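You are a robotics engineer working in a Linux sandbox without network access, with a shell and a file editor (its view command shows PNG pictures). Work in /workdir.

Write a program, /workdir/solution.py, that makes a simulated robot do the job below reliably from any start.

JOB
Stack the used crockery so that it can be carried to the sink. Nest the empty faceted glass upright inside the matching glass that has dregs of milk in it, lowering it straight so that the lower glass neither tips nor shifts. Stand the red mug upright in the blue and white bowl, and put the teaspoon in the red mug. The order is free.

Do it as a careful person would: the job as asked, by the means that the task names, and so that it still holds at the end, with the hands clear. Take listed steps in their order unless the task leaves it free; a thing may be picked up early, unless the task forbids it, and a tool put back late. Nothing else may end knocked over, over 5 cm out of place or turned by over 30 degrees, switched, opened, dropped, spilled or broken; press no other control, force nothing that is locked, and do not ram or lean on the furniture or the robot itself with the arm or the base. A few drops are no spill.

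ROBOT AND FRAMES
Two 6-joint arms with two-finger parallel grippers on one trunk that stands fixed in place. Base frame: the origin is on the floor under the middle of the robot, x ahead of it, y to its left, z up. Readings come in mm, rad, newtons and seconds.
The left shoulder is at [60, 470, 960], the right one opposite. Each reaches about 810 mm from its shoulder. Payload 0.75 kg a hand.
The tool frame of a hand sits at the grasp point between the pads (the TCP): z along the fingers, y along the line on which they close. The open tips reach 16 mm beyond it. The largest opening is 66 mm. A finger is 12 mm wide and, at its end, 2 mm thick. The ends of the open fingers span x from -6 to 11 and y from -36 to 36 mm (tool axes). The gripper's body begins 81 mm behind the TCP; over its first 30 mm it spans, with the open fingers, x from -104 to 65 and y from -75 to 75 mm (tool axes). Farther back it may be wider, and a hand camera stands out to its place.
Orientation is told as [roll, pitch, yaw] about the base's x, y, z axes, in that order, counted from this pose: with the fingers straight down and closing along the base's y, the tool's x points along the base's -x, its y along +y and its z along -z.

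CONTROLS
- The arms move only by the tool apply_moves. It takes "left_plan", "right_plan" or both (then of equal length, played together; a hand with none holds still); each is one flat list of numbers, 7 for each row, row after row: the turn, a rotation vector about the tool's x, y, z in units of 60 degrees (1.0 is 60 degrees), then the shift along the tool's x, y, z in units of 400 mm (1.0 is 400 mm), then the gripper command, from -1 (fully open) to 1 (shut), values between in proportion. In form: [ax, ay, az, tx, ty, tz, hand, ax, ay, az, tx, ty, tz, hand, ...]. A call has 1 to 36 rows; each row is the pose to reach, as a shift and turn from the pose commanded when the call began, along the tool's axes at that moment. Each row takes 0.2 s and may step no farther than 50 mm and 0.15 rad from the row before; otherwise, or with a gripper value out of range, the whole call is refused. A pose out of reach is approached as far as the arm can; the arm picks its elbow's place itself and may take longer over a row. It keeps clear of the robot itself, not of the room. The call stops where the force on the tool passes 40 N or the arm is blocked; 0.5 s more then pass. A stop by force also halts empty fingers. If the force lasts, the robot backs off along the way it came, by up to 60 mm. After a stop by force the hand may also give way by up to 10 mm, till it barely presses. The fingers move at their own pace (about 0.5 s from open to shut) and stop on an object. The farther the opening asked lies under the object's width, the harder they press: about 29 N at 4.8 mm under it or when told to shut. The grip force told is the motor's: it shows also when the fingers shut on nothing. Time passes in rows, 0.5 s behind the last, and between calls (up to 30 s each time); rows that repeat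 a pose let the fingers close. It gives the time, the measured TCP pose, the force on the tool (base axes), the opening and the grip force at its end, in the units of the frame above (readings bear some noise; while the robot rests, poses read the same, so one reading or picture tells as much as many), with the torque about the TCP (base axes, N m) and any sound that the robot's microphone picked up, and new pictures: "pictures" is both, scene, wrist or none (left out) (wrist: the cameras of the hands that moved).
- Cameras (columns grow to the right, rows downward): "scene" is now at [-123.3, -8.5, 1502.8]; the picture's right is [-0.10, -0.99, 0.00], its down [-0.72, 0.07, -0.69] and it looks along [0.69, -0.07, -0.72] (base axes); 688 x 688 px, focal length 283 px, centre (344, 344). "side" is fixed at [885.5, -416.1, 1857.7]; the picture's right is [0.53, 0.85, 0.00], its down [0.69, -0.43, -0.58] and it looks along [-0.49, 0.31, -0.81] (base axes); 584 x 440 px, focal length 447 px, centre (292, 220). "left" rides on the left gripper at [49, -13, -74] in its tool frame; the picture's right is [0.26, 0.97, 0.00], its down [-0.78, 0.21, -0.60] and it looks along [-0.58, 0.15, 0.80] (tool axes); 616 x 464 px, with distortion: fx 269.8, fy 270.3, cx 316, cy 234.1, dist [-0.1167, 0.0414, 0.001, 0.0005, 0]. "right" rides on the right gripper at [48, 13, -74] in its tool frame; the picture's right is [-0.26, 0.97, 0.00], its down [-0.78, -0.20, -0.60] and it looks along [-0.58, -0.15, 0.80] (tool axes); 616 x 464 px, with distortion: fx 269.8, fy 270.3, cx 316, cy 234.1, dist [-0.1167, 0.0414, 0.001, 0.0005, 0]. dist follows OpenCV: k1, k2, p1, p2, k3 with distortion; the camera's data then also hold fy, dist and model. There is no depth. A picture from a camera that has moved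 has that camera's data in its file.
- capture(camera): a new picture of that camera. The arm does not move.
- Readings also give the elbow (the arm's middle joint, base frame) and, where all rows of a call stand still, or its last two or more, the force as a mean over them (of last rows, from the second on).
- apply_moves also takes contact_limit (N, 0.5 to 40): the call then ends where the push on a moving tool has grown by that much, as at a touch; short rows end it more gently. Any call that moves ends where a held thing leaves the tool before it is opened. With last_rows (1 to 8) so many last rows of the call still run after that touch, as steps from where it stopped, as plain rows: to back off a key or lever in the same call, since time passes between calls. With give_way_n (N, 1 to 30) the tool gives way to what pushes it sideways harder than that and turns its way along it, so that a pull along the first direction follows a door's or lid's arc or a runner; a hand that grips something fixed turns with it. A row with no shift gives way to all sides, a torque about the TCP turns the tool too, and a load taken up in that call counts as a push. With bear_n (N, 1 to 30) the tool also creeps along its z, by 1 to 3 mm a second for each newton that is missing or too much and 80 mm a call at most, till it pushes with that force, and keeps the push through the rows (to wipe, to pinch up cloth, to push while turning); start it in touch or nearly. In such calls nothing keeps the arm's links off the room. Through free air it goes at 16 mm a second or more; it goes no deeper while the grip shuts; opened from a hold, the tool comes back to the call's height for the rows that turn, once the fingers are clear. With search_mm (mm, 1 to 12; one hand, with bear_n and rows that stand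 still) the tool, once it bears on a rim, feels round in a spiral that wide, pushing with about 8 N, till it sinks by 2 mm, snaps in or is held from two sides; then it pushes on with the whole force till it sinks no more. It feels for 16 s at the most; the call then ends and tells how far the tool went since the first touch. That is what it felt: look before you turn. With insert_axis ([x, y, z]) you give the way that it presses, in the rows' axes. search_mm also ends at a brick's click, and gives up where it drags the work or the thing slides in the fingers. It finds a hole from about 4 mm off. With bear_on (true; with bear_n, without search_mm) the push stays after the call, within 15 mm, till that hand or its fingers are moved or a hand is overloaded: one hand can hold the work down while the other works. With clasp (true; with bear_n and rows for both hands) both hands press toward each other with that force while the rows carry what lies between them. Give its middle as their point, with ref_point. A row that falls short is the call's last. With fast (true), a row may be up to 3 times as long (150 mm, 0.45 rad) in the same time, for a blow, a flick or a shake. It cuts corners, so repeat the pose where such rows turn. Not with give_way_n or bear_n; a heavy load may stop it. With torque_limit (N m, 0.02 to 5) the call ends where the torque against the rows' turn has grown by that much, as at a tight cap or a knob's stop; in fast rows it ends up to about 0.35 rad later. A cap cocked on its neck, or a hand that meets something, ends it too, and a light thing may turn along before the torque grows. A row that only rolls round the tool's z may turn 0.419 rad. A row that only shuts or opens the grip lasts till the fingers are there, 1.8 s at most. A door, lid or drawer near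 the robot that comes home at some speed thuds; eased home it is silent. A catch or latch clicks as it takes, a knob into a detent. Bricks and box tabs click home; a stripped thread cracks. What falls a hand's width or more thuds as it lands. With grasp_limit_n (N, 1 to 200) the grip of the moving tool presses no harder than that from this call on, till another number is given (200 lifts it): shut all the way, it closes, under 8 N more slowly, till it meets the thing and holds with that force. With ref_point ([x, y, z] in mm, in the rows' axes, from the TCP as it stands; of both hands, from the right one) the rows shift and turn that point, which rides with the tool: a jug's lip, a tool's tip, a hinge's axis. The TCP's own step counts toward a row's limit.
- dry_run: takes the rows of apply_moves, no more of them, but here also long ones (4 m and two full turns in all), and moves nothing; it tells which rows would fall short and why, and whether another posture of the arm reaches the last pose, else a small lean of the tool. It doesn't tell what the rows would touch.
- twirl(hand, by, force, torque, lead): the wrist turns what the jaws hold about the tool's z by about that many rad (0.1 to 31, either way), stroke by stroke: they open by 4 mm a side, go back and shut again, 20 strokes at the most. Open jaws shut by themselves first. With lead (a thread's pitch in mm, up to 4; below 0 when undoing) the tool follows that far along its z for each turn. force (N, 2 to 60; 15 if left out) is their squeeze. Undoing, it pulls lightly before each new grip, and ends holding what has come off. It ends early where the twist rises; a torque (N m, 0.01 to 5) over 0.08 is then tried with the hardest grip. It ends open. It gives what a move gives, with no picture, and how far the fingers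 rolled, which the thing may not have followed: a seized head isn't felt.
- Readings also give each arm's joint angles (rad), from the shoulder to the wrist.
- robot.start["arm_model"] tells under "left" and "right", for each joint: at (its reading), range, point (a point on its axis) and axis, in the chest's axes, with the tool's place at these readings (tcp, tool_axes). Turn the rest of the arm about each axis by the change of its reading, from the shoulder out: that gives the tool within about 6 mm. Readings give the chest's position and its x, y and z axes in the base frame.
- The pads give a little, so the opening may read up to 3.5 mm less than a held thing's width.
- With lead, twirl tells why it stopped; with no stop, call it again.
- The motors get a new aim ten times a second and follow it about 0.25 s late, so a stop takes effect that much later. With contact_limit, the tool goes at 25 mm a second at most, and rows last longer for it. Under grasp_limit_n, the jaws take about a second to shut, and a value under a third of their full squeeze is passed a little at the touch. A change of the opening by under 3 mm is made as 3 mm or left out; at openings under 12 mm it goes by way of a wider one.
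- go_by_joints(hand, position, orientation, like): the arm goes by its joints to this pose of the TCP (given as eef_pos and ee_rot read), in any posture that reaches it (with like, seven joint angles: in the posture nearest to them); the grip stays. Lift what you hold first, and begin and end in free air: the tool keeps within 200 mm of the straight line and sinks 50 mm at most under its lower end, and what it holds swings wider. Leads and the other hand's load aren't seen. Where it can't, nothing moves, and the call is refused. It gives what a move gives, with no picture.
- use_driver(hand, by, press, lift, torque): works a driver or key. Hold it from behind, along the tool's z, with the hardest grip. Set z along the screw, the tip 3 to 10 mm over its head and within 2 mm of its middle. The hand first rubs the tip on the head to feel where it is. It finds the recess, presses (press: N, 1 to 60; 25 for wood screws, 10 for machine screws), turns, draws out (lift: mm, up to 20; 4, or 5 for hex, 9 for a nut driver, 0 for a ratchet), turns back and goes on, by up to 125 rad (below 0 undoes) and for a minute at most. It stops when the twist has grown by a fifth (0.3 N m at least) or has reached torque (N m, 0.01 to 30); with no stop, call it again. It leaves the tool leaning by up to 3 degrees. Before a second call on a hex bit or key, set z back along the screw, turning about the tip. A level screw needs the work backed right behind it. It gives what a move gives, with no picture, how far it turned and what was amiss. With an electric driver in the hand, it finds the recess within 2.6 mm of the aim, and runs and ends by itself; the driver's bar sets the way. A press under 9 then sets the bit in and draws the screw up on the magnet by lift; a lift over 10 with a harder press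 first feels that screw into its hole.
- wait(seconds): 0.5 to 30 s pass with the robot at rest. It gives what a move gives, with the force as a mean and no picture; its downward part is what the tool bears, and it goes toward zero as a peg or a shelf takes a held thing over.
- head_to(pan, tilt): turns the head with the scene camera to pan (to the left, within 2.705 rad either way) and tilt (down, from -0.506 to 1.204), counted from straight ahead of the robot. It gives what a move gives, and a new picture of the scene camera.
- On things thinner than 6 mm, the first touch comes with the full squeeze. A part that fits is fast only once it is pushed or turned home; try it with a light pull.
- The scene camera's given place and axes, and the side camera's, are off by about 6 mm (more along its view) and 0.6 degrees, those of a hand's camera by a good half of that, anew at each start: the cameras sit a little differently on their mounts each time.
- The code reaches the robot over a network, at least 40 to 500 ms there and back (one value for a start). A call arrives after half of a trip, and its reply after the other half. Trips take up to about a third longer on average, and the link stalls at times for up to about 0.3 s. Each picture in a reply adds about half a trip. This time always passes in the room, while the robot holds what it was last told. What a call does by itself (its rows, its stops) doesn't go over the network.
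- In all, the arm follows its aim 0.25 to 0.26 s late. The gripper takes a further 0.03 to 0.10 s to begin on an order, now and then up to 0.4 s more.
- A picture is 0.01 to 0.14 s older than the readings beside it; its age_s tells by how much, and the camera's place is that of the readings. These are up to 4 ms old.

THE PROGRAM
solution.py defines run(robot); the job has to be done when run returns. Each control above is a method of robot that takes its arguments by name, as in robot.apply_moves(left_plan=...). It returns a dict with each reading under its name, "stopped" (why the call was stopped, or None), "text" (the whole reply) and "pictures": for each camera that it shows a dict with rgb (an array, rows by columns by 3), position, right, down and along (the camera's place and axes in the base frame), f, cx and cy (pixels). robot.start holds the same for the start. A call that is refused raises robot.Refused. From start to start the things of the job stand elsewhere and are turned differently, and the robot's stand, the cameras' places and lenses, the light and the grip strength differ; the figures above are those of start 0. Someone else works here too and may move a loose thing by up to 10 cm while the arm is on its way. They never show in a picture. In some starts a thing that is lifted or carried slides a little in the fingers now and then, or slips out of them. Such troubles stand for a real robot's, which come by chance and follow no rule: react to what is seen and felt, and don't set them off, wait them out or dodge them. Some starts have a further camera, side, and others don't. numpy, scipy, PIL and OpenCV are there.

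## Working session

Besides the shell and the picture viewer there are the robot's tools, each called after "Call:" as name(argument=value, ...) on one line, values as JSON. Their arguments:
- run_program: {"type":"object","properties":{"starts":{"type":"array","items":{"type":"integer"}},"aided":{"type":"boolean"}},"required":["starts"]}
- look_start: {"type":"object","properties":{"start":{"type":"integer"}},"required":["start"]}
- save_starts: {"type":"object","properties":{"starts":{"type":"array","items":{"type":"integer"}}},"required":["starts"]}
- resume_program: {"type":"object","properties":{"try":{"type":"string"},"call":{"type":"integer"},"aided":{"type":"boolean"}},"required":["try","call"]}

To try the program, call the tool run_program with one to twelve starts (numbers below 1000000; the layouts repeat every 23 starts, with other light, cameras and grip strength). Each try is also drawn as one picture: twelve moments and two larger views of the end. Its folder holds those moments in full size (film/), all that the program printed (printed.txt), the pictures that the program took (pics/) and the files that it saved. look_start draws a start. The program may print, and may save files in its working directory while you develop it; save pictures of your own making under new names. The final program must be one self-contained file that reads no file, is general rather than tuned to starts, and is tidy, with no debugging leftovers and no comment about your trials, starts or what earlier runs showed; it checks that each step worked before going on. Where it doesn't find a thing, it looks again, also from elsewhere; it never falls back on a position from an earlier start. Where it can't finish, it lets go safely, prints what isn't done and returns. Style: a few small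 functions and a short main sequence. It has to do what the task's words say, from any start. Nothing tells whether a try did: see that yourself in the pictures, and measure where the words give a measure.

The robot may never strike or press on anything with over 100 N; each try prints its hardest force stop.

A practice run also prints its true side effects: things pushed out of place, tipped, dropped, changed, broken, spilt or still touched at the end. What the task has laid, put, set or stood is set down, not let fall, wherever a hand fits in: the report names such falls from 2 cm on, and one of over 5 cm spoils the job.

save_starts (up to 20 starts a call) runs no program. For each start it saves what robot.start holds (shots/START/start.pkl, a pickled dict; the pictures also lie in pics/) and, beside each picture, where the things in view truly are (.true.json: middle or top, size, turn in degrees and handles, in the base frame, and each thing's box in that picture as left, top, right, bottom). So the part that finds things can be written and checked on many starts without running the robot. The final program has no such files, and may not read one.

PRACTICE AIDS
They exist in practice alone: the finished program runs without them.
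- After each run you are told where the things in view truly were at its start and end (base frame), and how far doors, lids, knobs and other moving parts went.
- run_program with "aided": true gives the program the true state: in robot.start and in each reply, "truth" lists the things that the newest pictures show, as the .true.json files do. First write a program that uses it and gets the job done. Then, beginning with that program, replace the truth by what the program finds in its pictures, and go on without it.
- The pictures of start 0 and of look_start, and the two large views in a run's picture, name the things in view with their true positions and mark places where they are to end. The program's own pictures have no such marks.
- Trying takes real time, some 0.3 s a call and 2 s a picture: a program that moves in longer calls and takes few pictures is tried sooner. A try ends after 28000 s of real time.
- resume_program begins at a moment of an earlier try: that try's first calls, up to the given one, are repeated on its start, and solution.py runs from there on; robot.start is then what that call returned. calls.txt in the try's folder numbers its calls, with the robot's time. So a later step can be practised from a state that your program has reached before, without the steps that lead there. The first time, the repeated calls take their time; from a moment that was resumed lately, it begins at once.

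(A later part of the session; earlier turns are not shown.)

View /workdir/v/a.png

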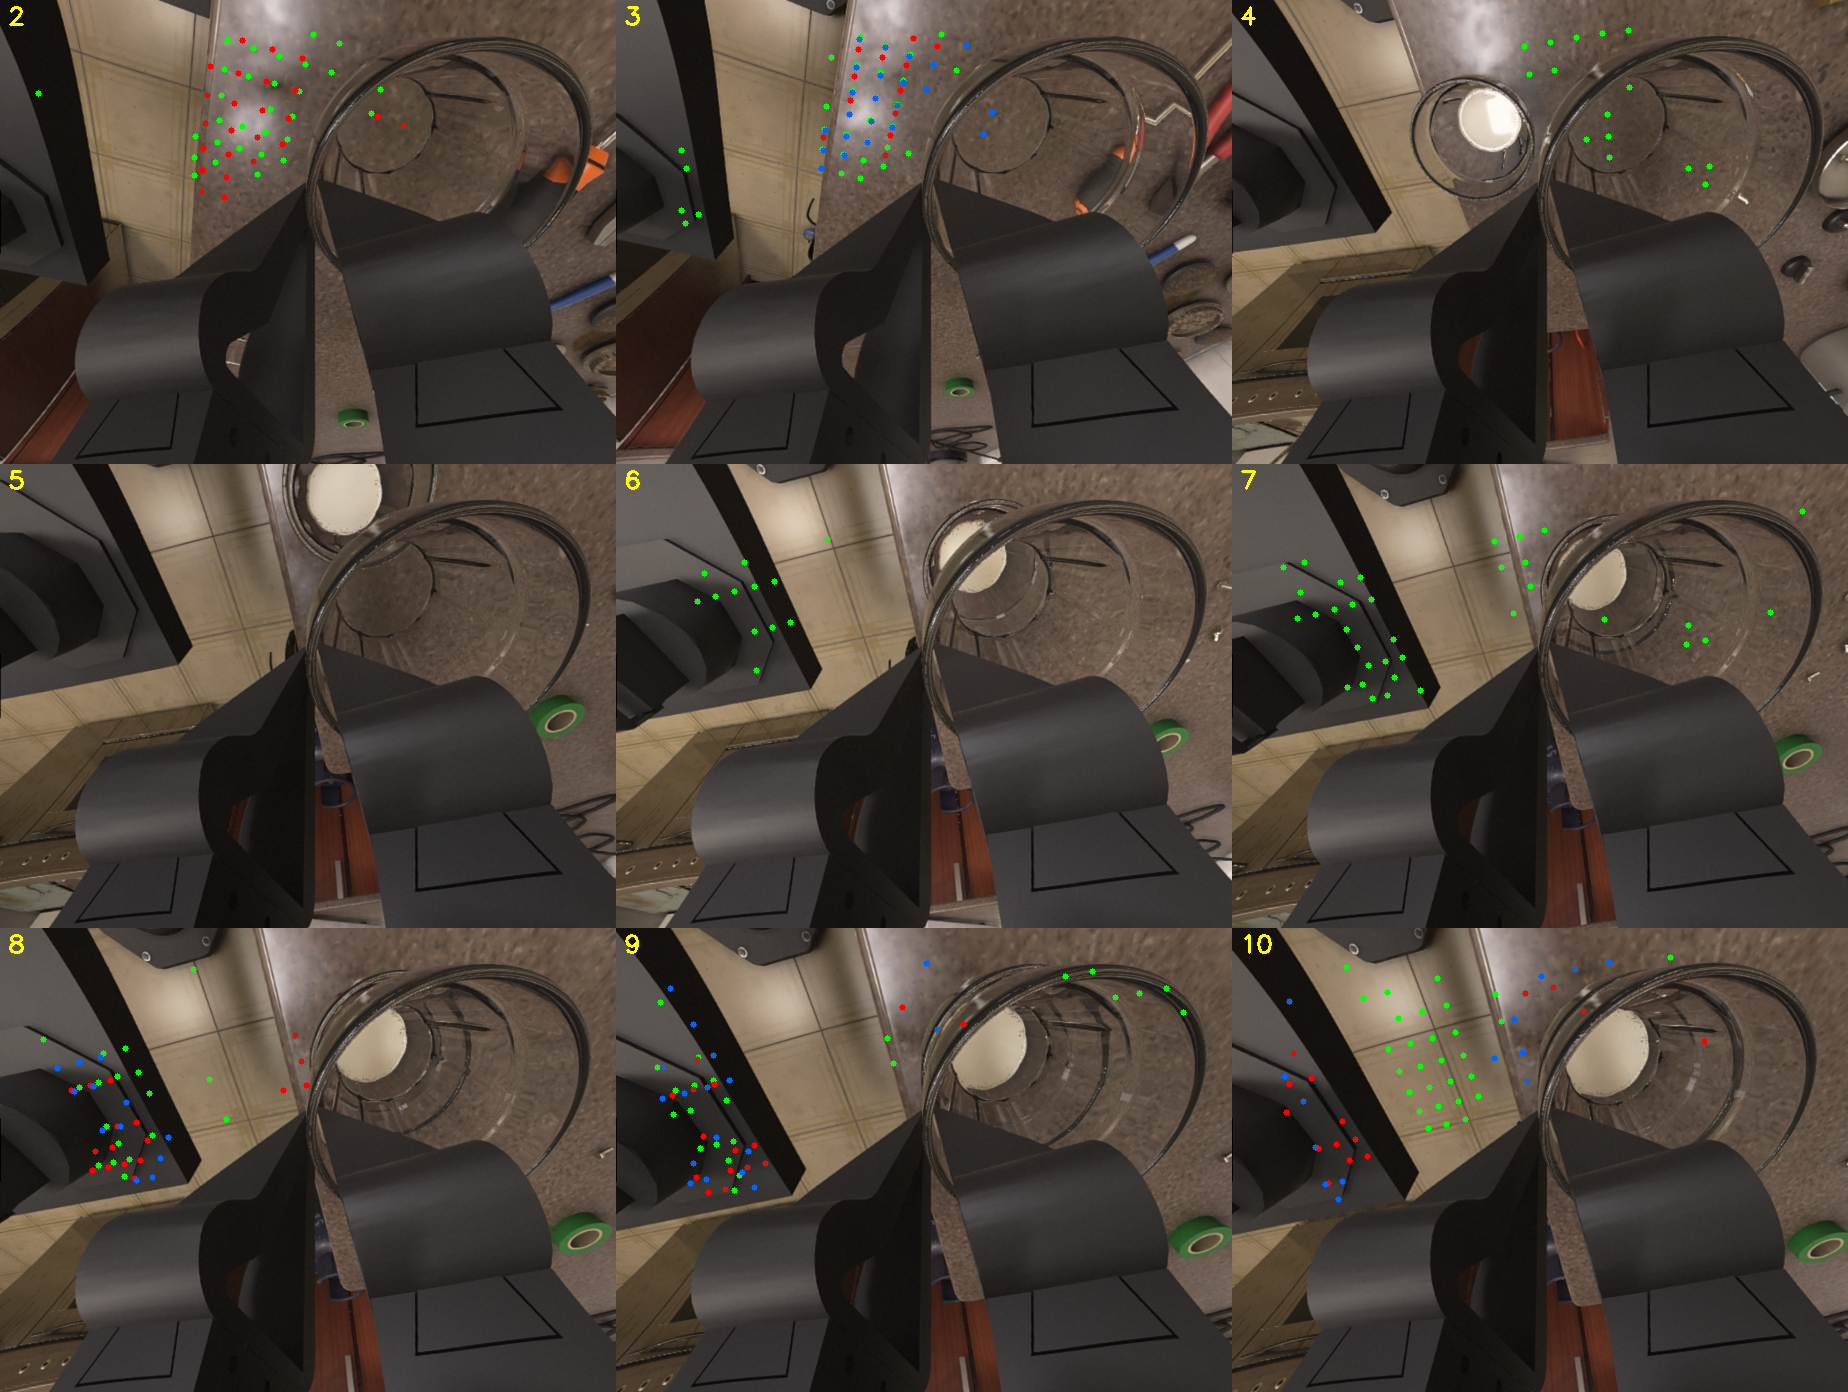

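```bash
cd /workdir && ls && cat build.sh && cat harness.py
```

```text
__pycache__
ba.py
build.sh
core.py
crops.py
dev.py
harness.py
kin.py
lm.py
lv.py
mont.py
pics
runs
shots
solution.py
src
start0
t1.py
t2.py
t3.py
t4.py
t5.py
t6.py
t7.py
tab.py
v
vis.py
#!/bin/bash
cd /workdir; cat src/[a-z]_*.py > core.py
import pickle,sys,numpy as np,traceback
np.set_printoptions(suppress=True,precision=1,linewidth=200)
import core
class Wrap:
    def __init__(s,robot):
        s._r=robot;s.log=[('start',{},robot.start)];s.start=robot.start;s.Refused=robot.Refused;s.views=[];s.last=robot.start
    def __getattr__(s,n):
        f=getattr(s._r,n)
        def g(**k):
            r=f(**k);s.log.append((n,{a:b for a,b in k.items() if 'plan' not in a},r));s.last=r;return r
        return g
    def truth(s,name):
        for _,_,r in s.log[::-1]:
            t=[t for t in r.get('truth',[]) if t['name']==name]
            if t: return sorted(t,key=lambda t:-t['centre'][1])
def wrap(fn):
    def run(robot):
        w=Wrap(robot);look=core.Hand.look
        def look2(self,*a,**k):
            v=look(self,*a,**k);w.views.append((self.side,len(w.log)-1,v,v.error.copy(),self.gap,self.read_mount));return v
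        core.Hand.look=look2
        try: fn(w)
        finally:
            pickle.dump({'log':w.log,'views':[dict(side=s,i=i,error=v.error,error0=e,mount=v.mount,gap=g,read_mount=m) for s,i,v,e,g,m in w.views]},open('log.pkl','wb'))
    return run
def load(run):
    D=pickle.load(open(f'/workdir/runs/{run}/log.pkl','rb'));V=[]
    for d in D['views']:
        r=D['log'][d['i']][2]
        v=core.HandView(r['pictures'][d['side']],d['read_mount'],d['mount'],d['gap'],d['error'])
        v.reply=r;v.side=d['side'];v.i=d['i'];v.gap=d['gap'];v.error0=d['error0'];V.append(v)
    return D['log'],V
def sheet(ims,path='/workdir/v/a.png',n=3,size=None):
    import cv2
    ims=[np.ascontiguousarray(np.clip(i,0,255).astype(np.uint8)) for i in ims]
    size=size or ims[0].shape[1::-1]
    ims=[cv2.resize(i,size,interpolation=cv2.INTER_AREA if i.shape[1]>size[0] else cv2.INTER_CUBIC) for i in ims]
    while len(ims)%n: ims.append(ims[0]*0)
    cv2.imwrite(path,np.vstack([np.hstack(ims[i:i+n]) for i in range(0,len(ims),n)])[:,:,::-1])
def label(im,t):
    import cv2
    im=np.ascontiguousarray(np.clip(im,0,255).astype(np.uint8));cv2.putText(im,str(t),(8,24),0,.8,(255,255,0),2);return im
```

```bash
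cd /workdir && cat src/a_geom.py src/b_view.py src/c_hand.py
```

```text
"""Stack the used crockery: glass into glass, mug into bowl, teaspoon into mug.

The head camera finds the things roughly. Each hand then works by its own camera, whose true
pose it gets from the grain of the counter, because the arms' readings are some degrees off.
Lengths are in mm, angles in rad, and poses are 4x4 matrices in the base frame.
"""
import itertools
from dataclasses import dataclass

import cv2
import numpy as np
from scipy.optimize import least_squares
from scipy.spatial.transform import Rotation

COUNTER = 920.0
UP = np.array([0.0, 0.0, 1.0])
DEG = np.pi / 180


class Trouble(Exception):
    """A step did not work out."""


# ---------------------------------------------------------------- geometry

def pose(position=(0, 0, 0), turn=(0, 0, 0)):
    """Pose from a position and a rotation vector."""
    T = np.eye(4)
    T[:3, :3] = cv2.Rodrigues(np.array(turn, float))[0]
    T[:3, 3] = position
    return T


def turn_x(angle):
    return pose(turn=(angle, 0, 0))


def turn_y(angle):
    return pose(turn=(0, angle, 0))


def turn_z(angle):
    return pose(turn=(0, 0, angle))


def turn_of(T):
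    return Rotation.from_matrix(T[:3, :3]).as_rotvec()


def carry(T, points):
    return np.asarray(points) @ T[:3, :3].T + T[:3, 3]


def nudged(T, change):
    """T shifted by change[:3] and turned about its own origin by change[3:] (base axes)."""
    out = pose(turn=change[3:]) @ T
    out[:3, 3] = T[:3, 3] + change[:3]
    return out


def raised(T, height):
    return pose(UP * height) @ T


def difference(T, base):
    """The change that nudges base to T."""
    return np.r_[T[:3, 3] - base[:3, 3], turn_of(T @ inv(base))]


def heading(vector):
    return np.arctan2(vector[1], vector[0])


def spokes(count):
    angles = np.arange(count) * 2 * np.pi / count
    return np.stack([np.cos(angles), np.sin(angles), 0 * angles], -1)


def level_grid(middle, half, height, step):
    """Points of a level square or rectangle; rows run along x and columns along y."""
    x, y = (m + np.arange(-h, h + step / 2, step) for m, h in zip(middle, np.ones(2) * half))
    return np.stack(np.broadcast_arrays(x[:, None], y, height), -1)


inv, norm = np.linalg.inv, np.linalg.norm
FINGERS_DOWN = turn_y(np.pi)


# ---------------------------------------------------------------- arm

UPPER_ARM, FOREARM, WRIST_TO_TCP, ELBOW_OFFSET = 305.9, 300.0, 200.0, 0.1974
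JOINT_LOW = np.array([-2.0, -1.2, 0.42, -2.9, 0.2, -2.95])
JOINT_HIGH = np.array([2.0, 1.15, 2.75, 2.9, 2.12, 2.95])


def shoulder(side):
    return np.array([60.0, 470.0 if side == "left" else -470.0, 960.0])


def forward(side, joints):
    """Tool pose at six joint angles, counted as on the right arm."""
    pan, lift, elbow, roll, pitch, spin = joints
    return (pose(shoulder(side)) @ turn_z(pan) @ turn_y(lift + ELBOW_OFFSET) @ pose(UP * UPPER_ARM)
            @ turn_y(elbow - ELBOW_OFFSET) @ pose(UP * FOREARM)
            @ turn_z(roll) @ turn_y(pitch) @ turn_z(spin) @ pose(UP * WRIST_TO_TCP))


def inverse(side, T):
    """Joint angles for a tool pose; beyond its reach the arm comes out straight."""
    wrist = carry(T, -UP * WRIST_TO_TCP) - shoulder(side)
    cosine = (wrist @ wrist - UPPER_ARM ** 2 - FOREARM ** 2) / (2 * UPPER_ARM * FOREARM)
    bend = np.arccos(np.clip(cosine, -1, 1))
    lift = (np.arctan2(norm(wrist[:2]), wrist[2])
            - np.arctan2(FOREARM * np.sin(bend), UPPER_ARM + FOREARM * np.cos(bend)))
    M = (turn_z(heading(wrist)) @ turn_y(lift + bend)).T @ T
    return np.array([heading(wrist), lift - ELBOW_OFFSET, bend + ELBOW_OFFSET,
                     np.arctan2(M[1, 2], M[0, 2]), np.arccos(np.clip(M[2, 2], -1, 1)),
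                     np.arctan2(M[2, 1], -M[2, 0])])


def joint_room(side, T):
    """How far the tightest joint stays from the end of its working range at this pose."""
    joints = inverse(side, T)
    return min((joints - JOINT_LOW).min(), (JOINT_HIGH - joints).min())


# ---------------------------------------------------------------- pictures

class View:
    """A picture and the pose of the camera that took it."""

    def __init__(self, picture):
        self.rgb = picture["rgb"].astype(np.float32)
        self.tone = np.log(self.rgb + 10)
        self.focal = np.array([picture["f"], picture.get("fy", picture["f"])])
        self.centre = np.array([picture["cx"], picture["cy"]]) - 0.5
        self.dist = picture.get("dist", np.zeros(5))
        self.camera = pose(picture["position"])
        axes = np.array([picture["right"], picture["down"], picture["along"]]).T
        self.camera[:3, :3] = Rotation.from_matrix(axes).as_matrix()
        self.clear = np.ones(self.rgb.shape[:2], np.float32)

    def pixels(self, points):
        x, y, z = np.moveaxis(carry(inv(self.camera), points).astype(np.float32), -1, 0)
        x, y = x / np.maximum(z, 1), y / np.maximum(z, 1)
        k1, k2, p1, p2, k3 = self.dist
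        r2 = np.minimum(x * x + y * y, 4)
        gain = 1 + r2 * (k1 + r2 * (k2 + r2 * k3)) + 2 * (p1 * y + p2 * x)
        return np.stack([x * gain + p2 * r2, y * gain + p1 * r2], -1) * self.focal + self.centre

    def sample(self, image, points):
        """The image's values where these points (at least a 2-D array of them) appear."""
        pixels = self.pixels(points).astype(np.float32)
        flat = pixels.reshape(-1, pixels.shape[-2], 2)
        values = [cv2.remap(image, flat[i:i + 30000], None, cv2.INTER_LINEAR)
                  for i in range(0, len(flat), 30000)]
        return np.concatenate(values).reshape(pixels.shape[:-1] + image.shape[2:])


def finger_points(gap, slack=0.0, step=6.0):
    """Corners of cuts through both fingers in the tool frame: (finger, cut, corner, xyz)."""
    back = np.arange(-slack, 72, step)
    cuts = [[(3.5 + edge * (5 + flare * b + slack), gap / 2 + thick * b + out, 16 - b)
             for flare, thick, out in ((0.36, 0.08, -slack), (0.2, 0.5, 2 + slack))
             for edge in (-1, 1)] for b in back]
    return np.array([cuts, np.multiply(cuts, (1, -1, 1))])


class HandView(View):
    """A hand camera's picture. Its error is how far the tool truly is from where it was read."""

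    def __init__(self, picture, read_mount, true_mount, gap, error):
        super().__init__(picture)
        self.read = self.camera @ inv(read_mount)
        self.mount = true_mount
        self.settle(error)
        for finger in finger_points(gap, slack=1.5):
            for near, far in zip(finger, finger[1:]):
                outline = self.pixels(carry(self.tool, np.r_[near, far])).astype(np.int32)
                cv2.fillConvexPoly(self.clear, cv2.convexHull(outline), 0)

    def settle(self, error):
        self.error = error
        self.tool = nudged(self.read, error)
        self.camera = self.tool @ self.mount


def calibrate_mount(pictures, mount):
    """The camera's true pose on the hand, from the outline of the wide open fingertips."""
    corners = np.array([(-11.9, 36.5, -12.4), (-1.5, 33.2, 16), (8.8, 33.2, 16), (9, 34.5, 16),
                        (12.2, 46.6, -5.2)])
    edges = [(corners[0], corners[1], (-1, -1, 0)), (corners[1], corners[2], (0, -1, 0)),
             (corners[3], corners[4], (1, 0, 0))]
    outline = np.array([[(a + (b - a) * t + np.multiply(out, s)) * (1, side, 1)
                         for a, b, out in edges for t in np.linspace(0.1, 0.9, 8) for side in (1, -1)]
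                        for s in (-0.6, 0.6)])
    views = [View(picture) for picture in pictures]
    for view in views:
        view.camera = mount
    best = np.zeros(3)
    for step, count in ((1.0, 11), (0.25, 5)):
        shifts = best + step * np.array(list(itertools.product(range(-count, count + 1), repeat=3)))
        score = 0
        for view in views:
            inside, outside = view.sample(view.tone, outline[:, None] - shifts[:, None])
            score = score + np.minimum(norm(outside - inside, axis=-1), 0.4).mean(1)
        best = shifts[np.argmax(score)]
    return pose(best) @ mount


def grain(view, points):
    """The counter's fine grain at a grid of points, and where it can be seen."""
    grey = view.sample(view.tone.mean(2), points)
    detail = cv2.GaussianBlur(grey, (0, 0), 0.8) - cv2.GaussianBlur(grey, (0, 0), 3.0)
    seen = view.sample(view.clear, points) > 0.99
    return np.clip(detail, -0.08, 0.08), cv2.erode(seen.astype(np.uint8), np.ones((7, 7)))


def match_grain(a, b, reach, patch=13):
    """Spots of the counter that both views show, as rays in the frames of their cameras."""
    middle = (a.camera[:3, 3] + b.camera[:3, 3]) / 2
    step = max(a.camera[2, 3] - COUNTER, b.camera[2, 3] - COUNTER) / a.focal[0]
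    points = level_grid(middle, 300 * step, COUNTER, step)
    (first, first_seen), (second, second_seen) = grain(a, points), grain(b, points)
    usable = cv2.erode(first_seen & second_seen, np.ones((2 * patch + 1,) * 2))
    wide = patch + int(reach / step)
    pairs = []
    for i, j in itertools.product(range(wide, len(points) - wide, 22), repeat=2):
        if not usable[i, j]:
            continue
        fit = cv2.matchTemplate(second[i - wide:i + wide + 1, j - wide:j + wide + 1],
                                first[i - patch:i + patch + 1, j - patch:j + patch + 1],
                                cv2.TM_CCOEFF_NORMED)
        u, v = np.unravel_index(fit.argmax(), fit.shape)
        if fit[u, v] > 0.45 and 0 < min(u, v) and max(u, v) < len(fit) - 1:
            shift = np.array([u + peak_offset(*fit[u - 1:u + 2, v]), v + peak_offset(*fit[u, v - 1:v + 2])])
            pairs.append((points[i, j], points[i, j] + np.r_[shift - wide + patch, 0] * step))
    if len(pairs) < 12:
        return None
    pairs = np.array(pairs)
    _, good = cv2.findHomography(pairs[:, 0, :2].copy(), pairs[:, 1, :2].copy(), cv2.RANSAC, 0.8 * step)
    if good is None or good.sum() < 12:
        return None
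    pairs = pairs[good.ravel() > 0]
    return carry(inv(a.camera), pairs[:, 0]), carry(inv(b.camera), pairs[:, 1])


def peak_offset(before, peak, after):
    return 0.5 * (before - after) / np.minimum(before - 2 * peak + after, -1e-6)


class Survey:
    """One hand's pictures, adjusted together so that they agree on the level counter."""

    def __init__(self):
        self.views, self.matches = [], {}

    def add(self, view):
        """Take in a view; tells whether it could be tied to an earlier one."""
        apart = [norm(difference(view.read, old.read) * (1, 1, 1, 60, 60, 60)) for old in self.views]
        order = [i for i in np.argsort(apart) if apart[i] < 350]
        partners = order[:2] + [i for i in order[2:] if apart[i] > 50][:1]
        new = len(self.views)
        self.views.append(view)
        for reach in (22, 5):
            for old in partners:
                rays = match_grain(self.views[old], view, reach)
                if rays is not None:
                    self.matches[old, new] = rays
            self.adjust()
        return any(new in pair for pair in self.matches)

    def misfit(self, i, j, error_i, error_j):
        """Weighted misfit of two views: of their shared spots, and of the drift between them."""
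        a, b = self.views[i], self.views[j]
        parts = []
        if j == i + 1:
            move = difference(b.read, a.read)
            drift = 0.15 + 0.006 * norm(move[:3]) + 1.5 * norm(move[3:])
            parts.append((error_j - error_i) / np.repeat([drift, drift * 0.6 * DEG], 3))
        if (i, j) in self.matches:
            rays, seen = self.matches[i, j]
            camera = nudged(a.read, error_i) @ a.mount
            rays = rays @ camera[:3, :3].T
            spots = camera[:3, 3] + rays * (COUNTER - camera[2, 3]) / rays[:, 2:]
            spots = carry(inv(nudged(b.read, error_j) @ b.mount), spots)
            off = (spots[:, :2] / spots[:, 2:] - seen[:, :2] / seen[:, 2:]) * b.focal
            parts.append(off.ravel())
        return np.concatenate(parts)

    def adjust(self):
        count = len(self.views)
        pairs = set(self.matches) | {(i, i + 1) for i in range(count - 1)}
        prior = np.tile(np.repeat([3.0, 4 * DEG], 3), count) ** -2 / count
        errors = np.concatenate([view.error for view in self.views])
        probes = np.diag(np.tile(np.repeat([1e-2, 1e-4], 3), 2))
        for _ in range(3):
            normal, pull = np.diag(prior), prior * errors
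            for i, j in pairs:
                own = np.r_[6 * i:6 * i + 6, 6 * j:6 * j + 6]
                off = self.misfit(i, j, *errors[own].reshape(2, 6))
                slope = np.array([(self.misfit(i, j, *(errors[own] + probe).reshape(2, 6)) - off)
                                  / probe.sum() for probe in probes])
                normal[np.ix_(own, own)] += slope @ slope.T
                pull[own] += slope @ off
            errors = errors - np.linalg.solve(normal, pull)
        for view, error in zip(self.views, errors.reshape(-1, 6)):
            view.settle(error)


# ---------------------------------------------------------------- hands

WIDE_OPEN = 66.0


class Hand:
    """One arm. Its moves take true poses and allow for the slack that friction gives the joints."""

    def __init__(self, robot, side):
        self.robot, self.side, self.reply = robot, side, robot.start
        self.aim, self.opening = self.read, WIDE_OPEN
        self.sag = np.array([0.0, 0.014, -0.002, 0.0, 0.003, 0.0])
        self.error = np.zeros(6)
        self.survey = Survey()
        self.read_mount = inv(self.read) @ View(robot.start["pictures"][side]).camera
        self.mount = None

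    @property
    def read(self):
        T = pose(self.reply[self.side + "_eef_pos"])
        T[:3, :3] = Rotation.from_euler("xyz", self.reply[self.side + "_ee_rot"]).as_matrix()
        return T @ FINGERS_DOWN

    @property
    def tool(self):
        return nudged(self.read, self.error)

    @property
    def gap(self):
        return self.reply[self.side + "_finger_gap"]

    def send(self, aims, **options):
        for first in range(0, len(aims), 36):
            rows = [inv(self.aim) @ aim for aim in aims[first:first + 36]]
            plan = [np.r_[turn_of(row) / (60 * DEG), row[:3, 3] / 400, 1 - 2 * self.opening / WIDE_OPEN]
                    for row in rows]
            self.reply = self.robot.apply_moves(
                **{self.side + "_plan": np.ravel(plan).tolist()}, pictures="none", **options)
            self.aim = self.aim @ rows[-1]
            if self.reply["stopped"]:
                print("STOP", self.reply["stopped"], self.reply["text"][:400])

    def follow(self, path, **options):
        """Go through these joint angles, aiming each joint ahead by as much as it will trail."""
        start = last = inverse(self.side, self.read)
        lag, aims = last - inverse(self.side, self.aim), []
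        for joints in path:
            weight = np.array([0, 0.015 * joints[1], 0, 0, 0, 0])
            slack = np.array([0.002, 0.015, 0.006, 0.0025, 0.0035, 0.003]) + weight
            middle = self.sag + weight
            lag = np.clip(lag - 20 * (joints - last), middle - slack, middle + slack)
            aims += [forward(self.side, q - lag) for q in ([joints] if aims else [last, joints])]
            last = joints
        self.send(aims + aims[-1:], **options)
        reached = inverse(self.side, self.read)
        self.sag += 0.5 * (abs(reached - start) > 0.003) * np.clip(reached - last, -0.01, 0.01)

    def swing(self, target):
        """Move with all joints turning evenly."""
        target = nudged(target, -self.error)
        start, end = inverse(self.side, self.read), inverse(self.side, target)
        count = int(max(abs(end - start).sum() / 0.14, norm((target - self.read)[:3, 3]) / 25)) + 1
        self.follow(np.linspace(start, end, count + 1)[1:])

    def slide(self, target, step=15.0, **options):
        """Move in a straight line, by so many mm a row."""
        change = difference(nudged(target, -self.error), self.read)
        count = int(max(norm(change[:3]) / step, norm(change[3:]) / 0.08)) + 1
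        self.follow([inverse(self.side, nudged(self.read, change * share))
                     for share in np.linspace(0, 1, count + 1)[1:]], **options)

    def grip(self, opening, **options):
        self.opening = opening
        self.send([self.aim] * 3, **options)

    def look(self):
        """Take a picture and learn from it where the hand truly is."""
        picture = self.robot.capture(camera=self.side)["pictures"][self.side]
        if self.mount is None:
            self.mount = calibrate_mount([picture, self.robot.start["pictures"][self.side]], self.read_mount)
        view = HandView(picture, self.read_mount, self.mount, self.gap, self.error)
        self.survey.add(view)
        self.error = view.error
        return view


def rim_pinch(radius, lean, azimuth, facing, tilt, depth, back=9.0):
    """Tool pose that pinches a wall, in the frame of the rim's middle."""
    return (turn_z(azimuth) @ pose((radius, 0, 0)) @ turn_y(lean) @ pose(-UP * depth)
            @ turn_z(facing * np.pi / 2) @ FINGERS_DOWN @ turn_y(tilt) @ pose((-3.5, 0, back - 16)))
```

```bash
cd /workdir && cat solution.py; cat t7.py; cat lv.py; cat tab.py; ls runs shots
```

```text
import sys; sys.path.insert(0,'/workdir')
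from harness import *
from core import *
def say(robot,hand,name,tag,k=0):
    t=robot.truth(name);r=hand.reply
    print(tag,'view',len(robot.views)-1,[(x['centre'],x['yaw'],x['tilt']) for x in t],'tcp',hand.tool[:3,3],'gap',hand.gap,'F',r[hand.side+'_contact_force'])
def rim(robot,hand,name,top,radius,cfg,goal,heights):
    daz,facing,tilt,depth,back=cfg
    t=robot.truth(name)[0]
    c=np.array(t['centre'],float);c[2]=top
    if name=='mug': c[:2]-=19*np.array([np.cos(t['yaw']*DEG),np.sin(t['yaw']*DEG)])
    P=lambda c:pose(c)@rim_pinch(radius,0.0,heading(shoulder(hand.side)-c)+daz*DEG,facing,tilt*DEG,depth,back)
    G=P(c)
    hand.swing(raised(G,80));hand.look()
    hand.slide(pose((0,25,50))@G);hand.look()
    hand.opening=30
    hand.slide(raised(G,35));hand.slide(G,8)
    hand.grip(0);hand.slide(raised(G,40),10);hand.look();say(robot,hand,name,'lift')
    g=np.array([*goal[:2],top]);H=P(g)
    hand.slide(raised(G,95),10);hand.look()
    o=-H[:3,1]*np.sign(H[:3,1]@(H[:3,3]-g))
    hand.swing(pose(o*90)@raised(H,heights[0]));hand.look()
    hand.slide(pose(-H[:3,0]*[1,1,0]*50)@raised(H,heights[0]));hand.look()
    for z in heights:
        hand.slide(raised(H,z),5);hand.look();say(robot,hand,name,z)
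    hand.grip(24);hand.look();say(robot,hand,name,'open')
    hand.slide(raised(hand.tool,60));hand.grip(66);hand.look();say(robot,hand,name,'up')
@wrap
def run(robot):
    R,L=Hand(robot,'right'),Hand(robot,'left')
    rim(robot,R,'faceted glass',1010,40.5,(0,1,0,9,9),robot.truth('faceted glass')[1]['centre'],[105,100,70,50,40,34,28,22])
    R.swing(pose(shoulder('right')+(240,0,200))@FINGERS_DOWN)
    b=robot.truth('cereal bowl')[0]['centre']
    for dz in (200,170):
        L.swing(pose((b[0]-60,b[1],920+dz))@FINGERS_DOWN);L.look()
    rim(robot,L,'mug',1015,37,(70,-1,20,10,10),b,[85,80,40,20,14,10,6])
    t=robot.truth('teaspoon')[0];S=pose([*t['centre'][:2],920])@turn_z(t['yaw']*DEG)
    for facing,tilt in [(1,-35),(-1,20)]:
        G=S@pose((-48,0,0))@turn_z(0 if facing>0 else np.pi)@FINGERS_DOWN@turn_y(tilt*DEG)@pose((-3.5,0,-16))
        if facing<0: G=S@pose((-48,0,0))@turn_z(np.pi)@FINGERS_DOWN@turn_y(tilt*DEG)@pose((-3.5,0,-16))
        G=raised(G,5*abs(np.sin(tilt*DEG)))
        print(G[:3,0],G[:3,2],inverse('left',G),joint_room('left',raised(G,80)))
        if joint_room('left',raised(G,80))<-0.1: continue
        L.swing(raised(G,130));L.look();L.slide(raised(G,70));L.look();L.opening=30;L.slide(raised(G,25));L.look()
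        L.slide(raised(G,0.5),5);L.look();L.grip(0);L.look();say(robot,L,'teaspoon','shut')
        L.slide(raised(G,40),8);L.look();say(robot,L,'teaspoon','lift');robot.capture(camera='scene')
        if facing>0: L.slide(raised(G,2),8);L.grip(30);L.slide(raised(G,130));L.grip(66)
    hold=inv(G)@S
    for lean in (0,):
        W=pose([b[0],b[1],940])@turn_z(heading(np.array(b)-shoulder('left')))@turn_y(np.pi/2+25*DEG)@pose((-70,0,-7))
        print(inverse('left',W@inv(hold)),inverse('left',raised(W@inv(hold),110)))
        L.slide(raised(G,150));L.look()
        L.swing(raised(W@inv(hold),130));L.look();robot.capture(camera='scene');say(robot,L,'teaspoon','over')
    L.swing(raised(G,150));L.slide(raised(G,2),10);L.grip(30);L.slide(raised(G,100));L.grip(66)
    T=pose((400,200,1000))@FINGERS_DOWN
    L.swing(raised(T,130));L.grip(0);L.slide(raised(T,-50));L.look()
    a0=L.aim;L.slide(raised(T,-84),3,contact_limit=4);print('aim',a0[:3,3],L.aim[:3,3],L.read[:3,3],L.tool[:3,3],L.reply['text'][:100],{k:v for k,v in L.reply.items() if 'left' not in k and 'right' not in k and k not in('text','truth')})
    L.send([L.aim]*2);print(L.read[:3,3],L.reply['left_contact_force'])
    L.send([raised(L.aim,15),raised(L.aim,30),raised(L.aim,45)]);print(L.read[:3,3])
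from harness import *
from core import *
log,V=load('008_start2')
S=Survey();e=np.zeros(6);ims=[]
for k,v in enumerate(V[:16]):
    v.settle(e);S.add(v);e=v.error
    print(k,e[:3],e[3:]/DEG,[(p[0].item(),len(r[0]),np.sqrt(np.mean(S.misfit(*p,S.views[p[0]].error,e)**2)).round(2).item()) for p,r in S.matches.items() if p[1]==k])
    im=v.rgb.copy()
    for n,(p,r) in enumerate([x for x in S.matches.items() if x[0][1]==k]):
        for u in v.pixels(carry(v.camera,r[1])): cv2.circle(im,tuple(u.astype(int)),3,[(0,255,0),(255,0,0),(0,100,255)][n],-1)
    ims.append(label(im,k))
sheet(ims[2:11])
import sys
from harness import *
log,V=load(sys.argv[1]);idx=[int(a) for a in sys.argv[2:]] or range(len(V))
sheet([label(V[k].rgb*1.3,k) for k in idx],n=3 if len(idx)<10 else 4,size=(616,464) if len(idx)<10 else (462,348))
import pickle,json,glob,sys
for s in range(int(sys.argv[1]),int(sys.argv[2])):
    d=pickle.load(open(f'shots/{s}/start.pkl','rb'))
    th={}
    for f in glob.glob(f'shots/{s}/pics/*.true.json'):
        for t in json.load(open(f))['things']:
            if 'centre' in t: th[(t['name'],tuple(t['centre']))]=t
    sc=d['pictures']['scene']
    print(s,'side' in list(d['pictures']),'L',d['left_eef_pos'],'R',d['right_eef_pos'],'head',d['head pan, tilt'],sc['f'],sc['rgb'].shape)
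    o=[]
    for k in sorted(th):
        t=th[k]
        if t['name'] in('cereal bowl','faceted glass','mug','teaspoon'):
            o.append(f"{t['name'][:6]} {[int(v) for v in t['centre']]} y{int(t['yaw'])} {[int(v) for v in t['size']] if s<3 else ''}")
    print('    ',' | '.join(o))
runs:
003_start2
004_start2
004_start4
004_start5
005_start2
006_start2
007_start2
008_start2

shots:
0
1
10
11
12
13
14
15
16
17
18
19
2
20
21
22
23
24
25
26
27
28
29
3
30
31
32
33
34
35
36
37
38
39
4
5
6
7
8
9
```

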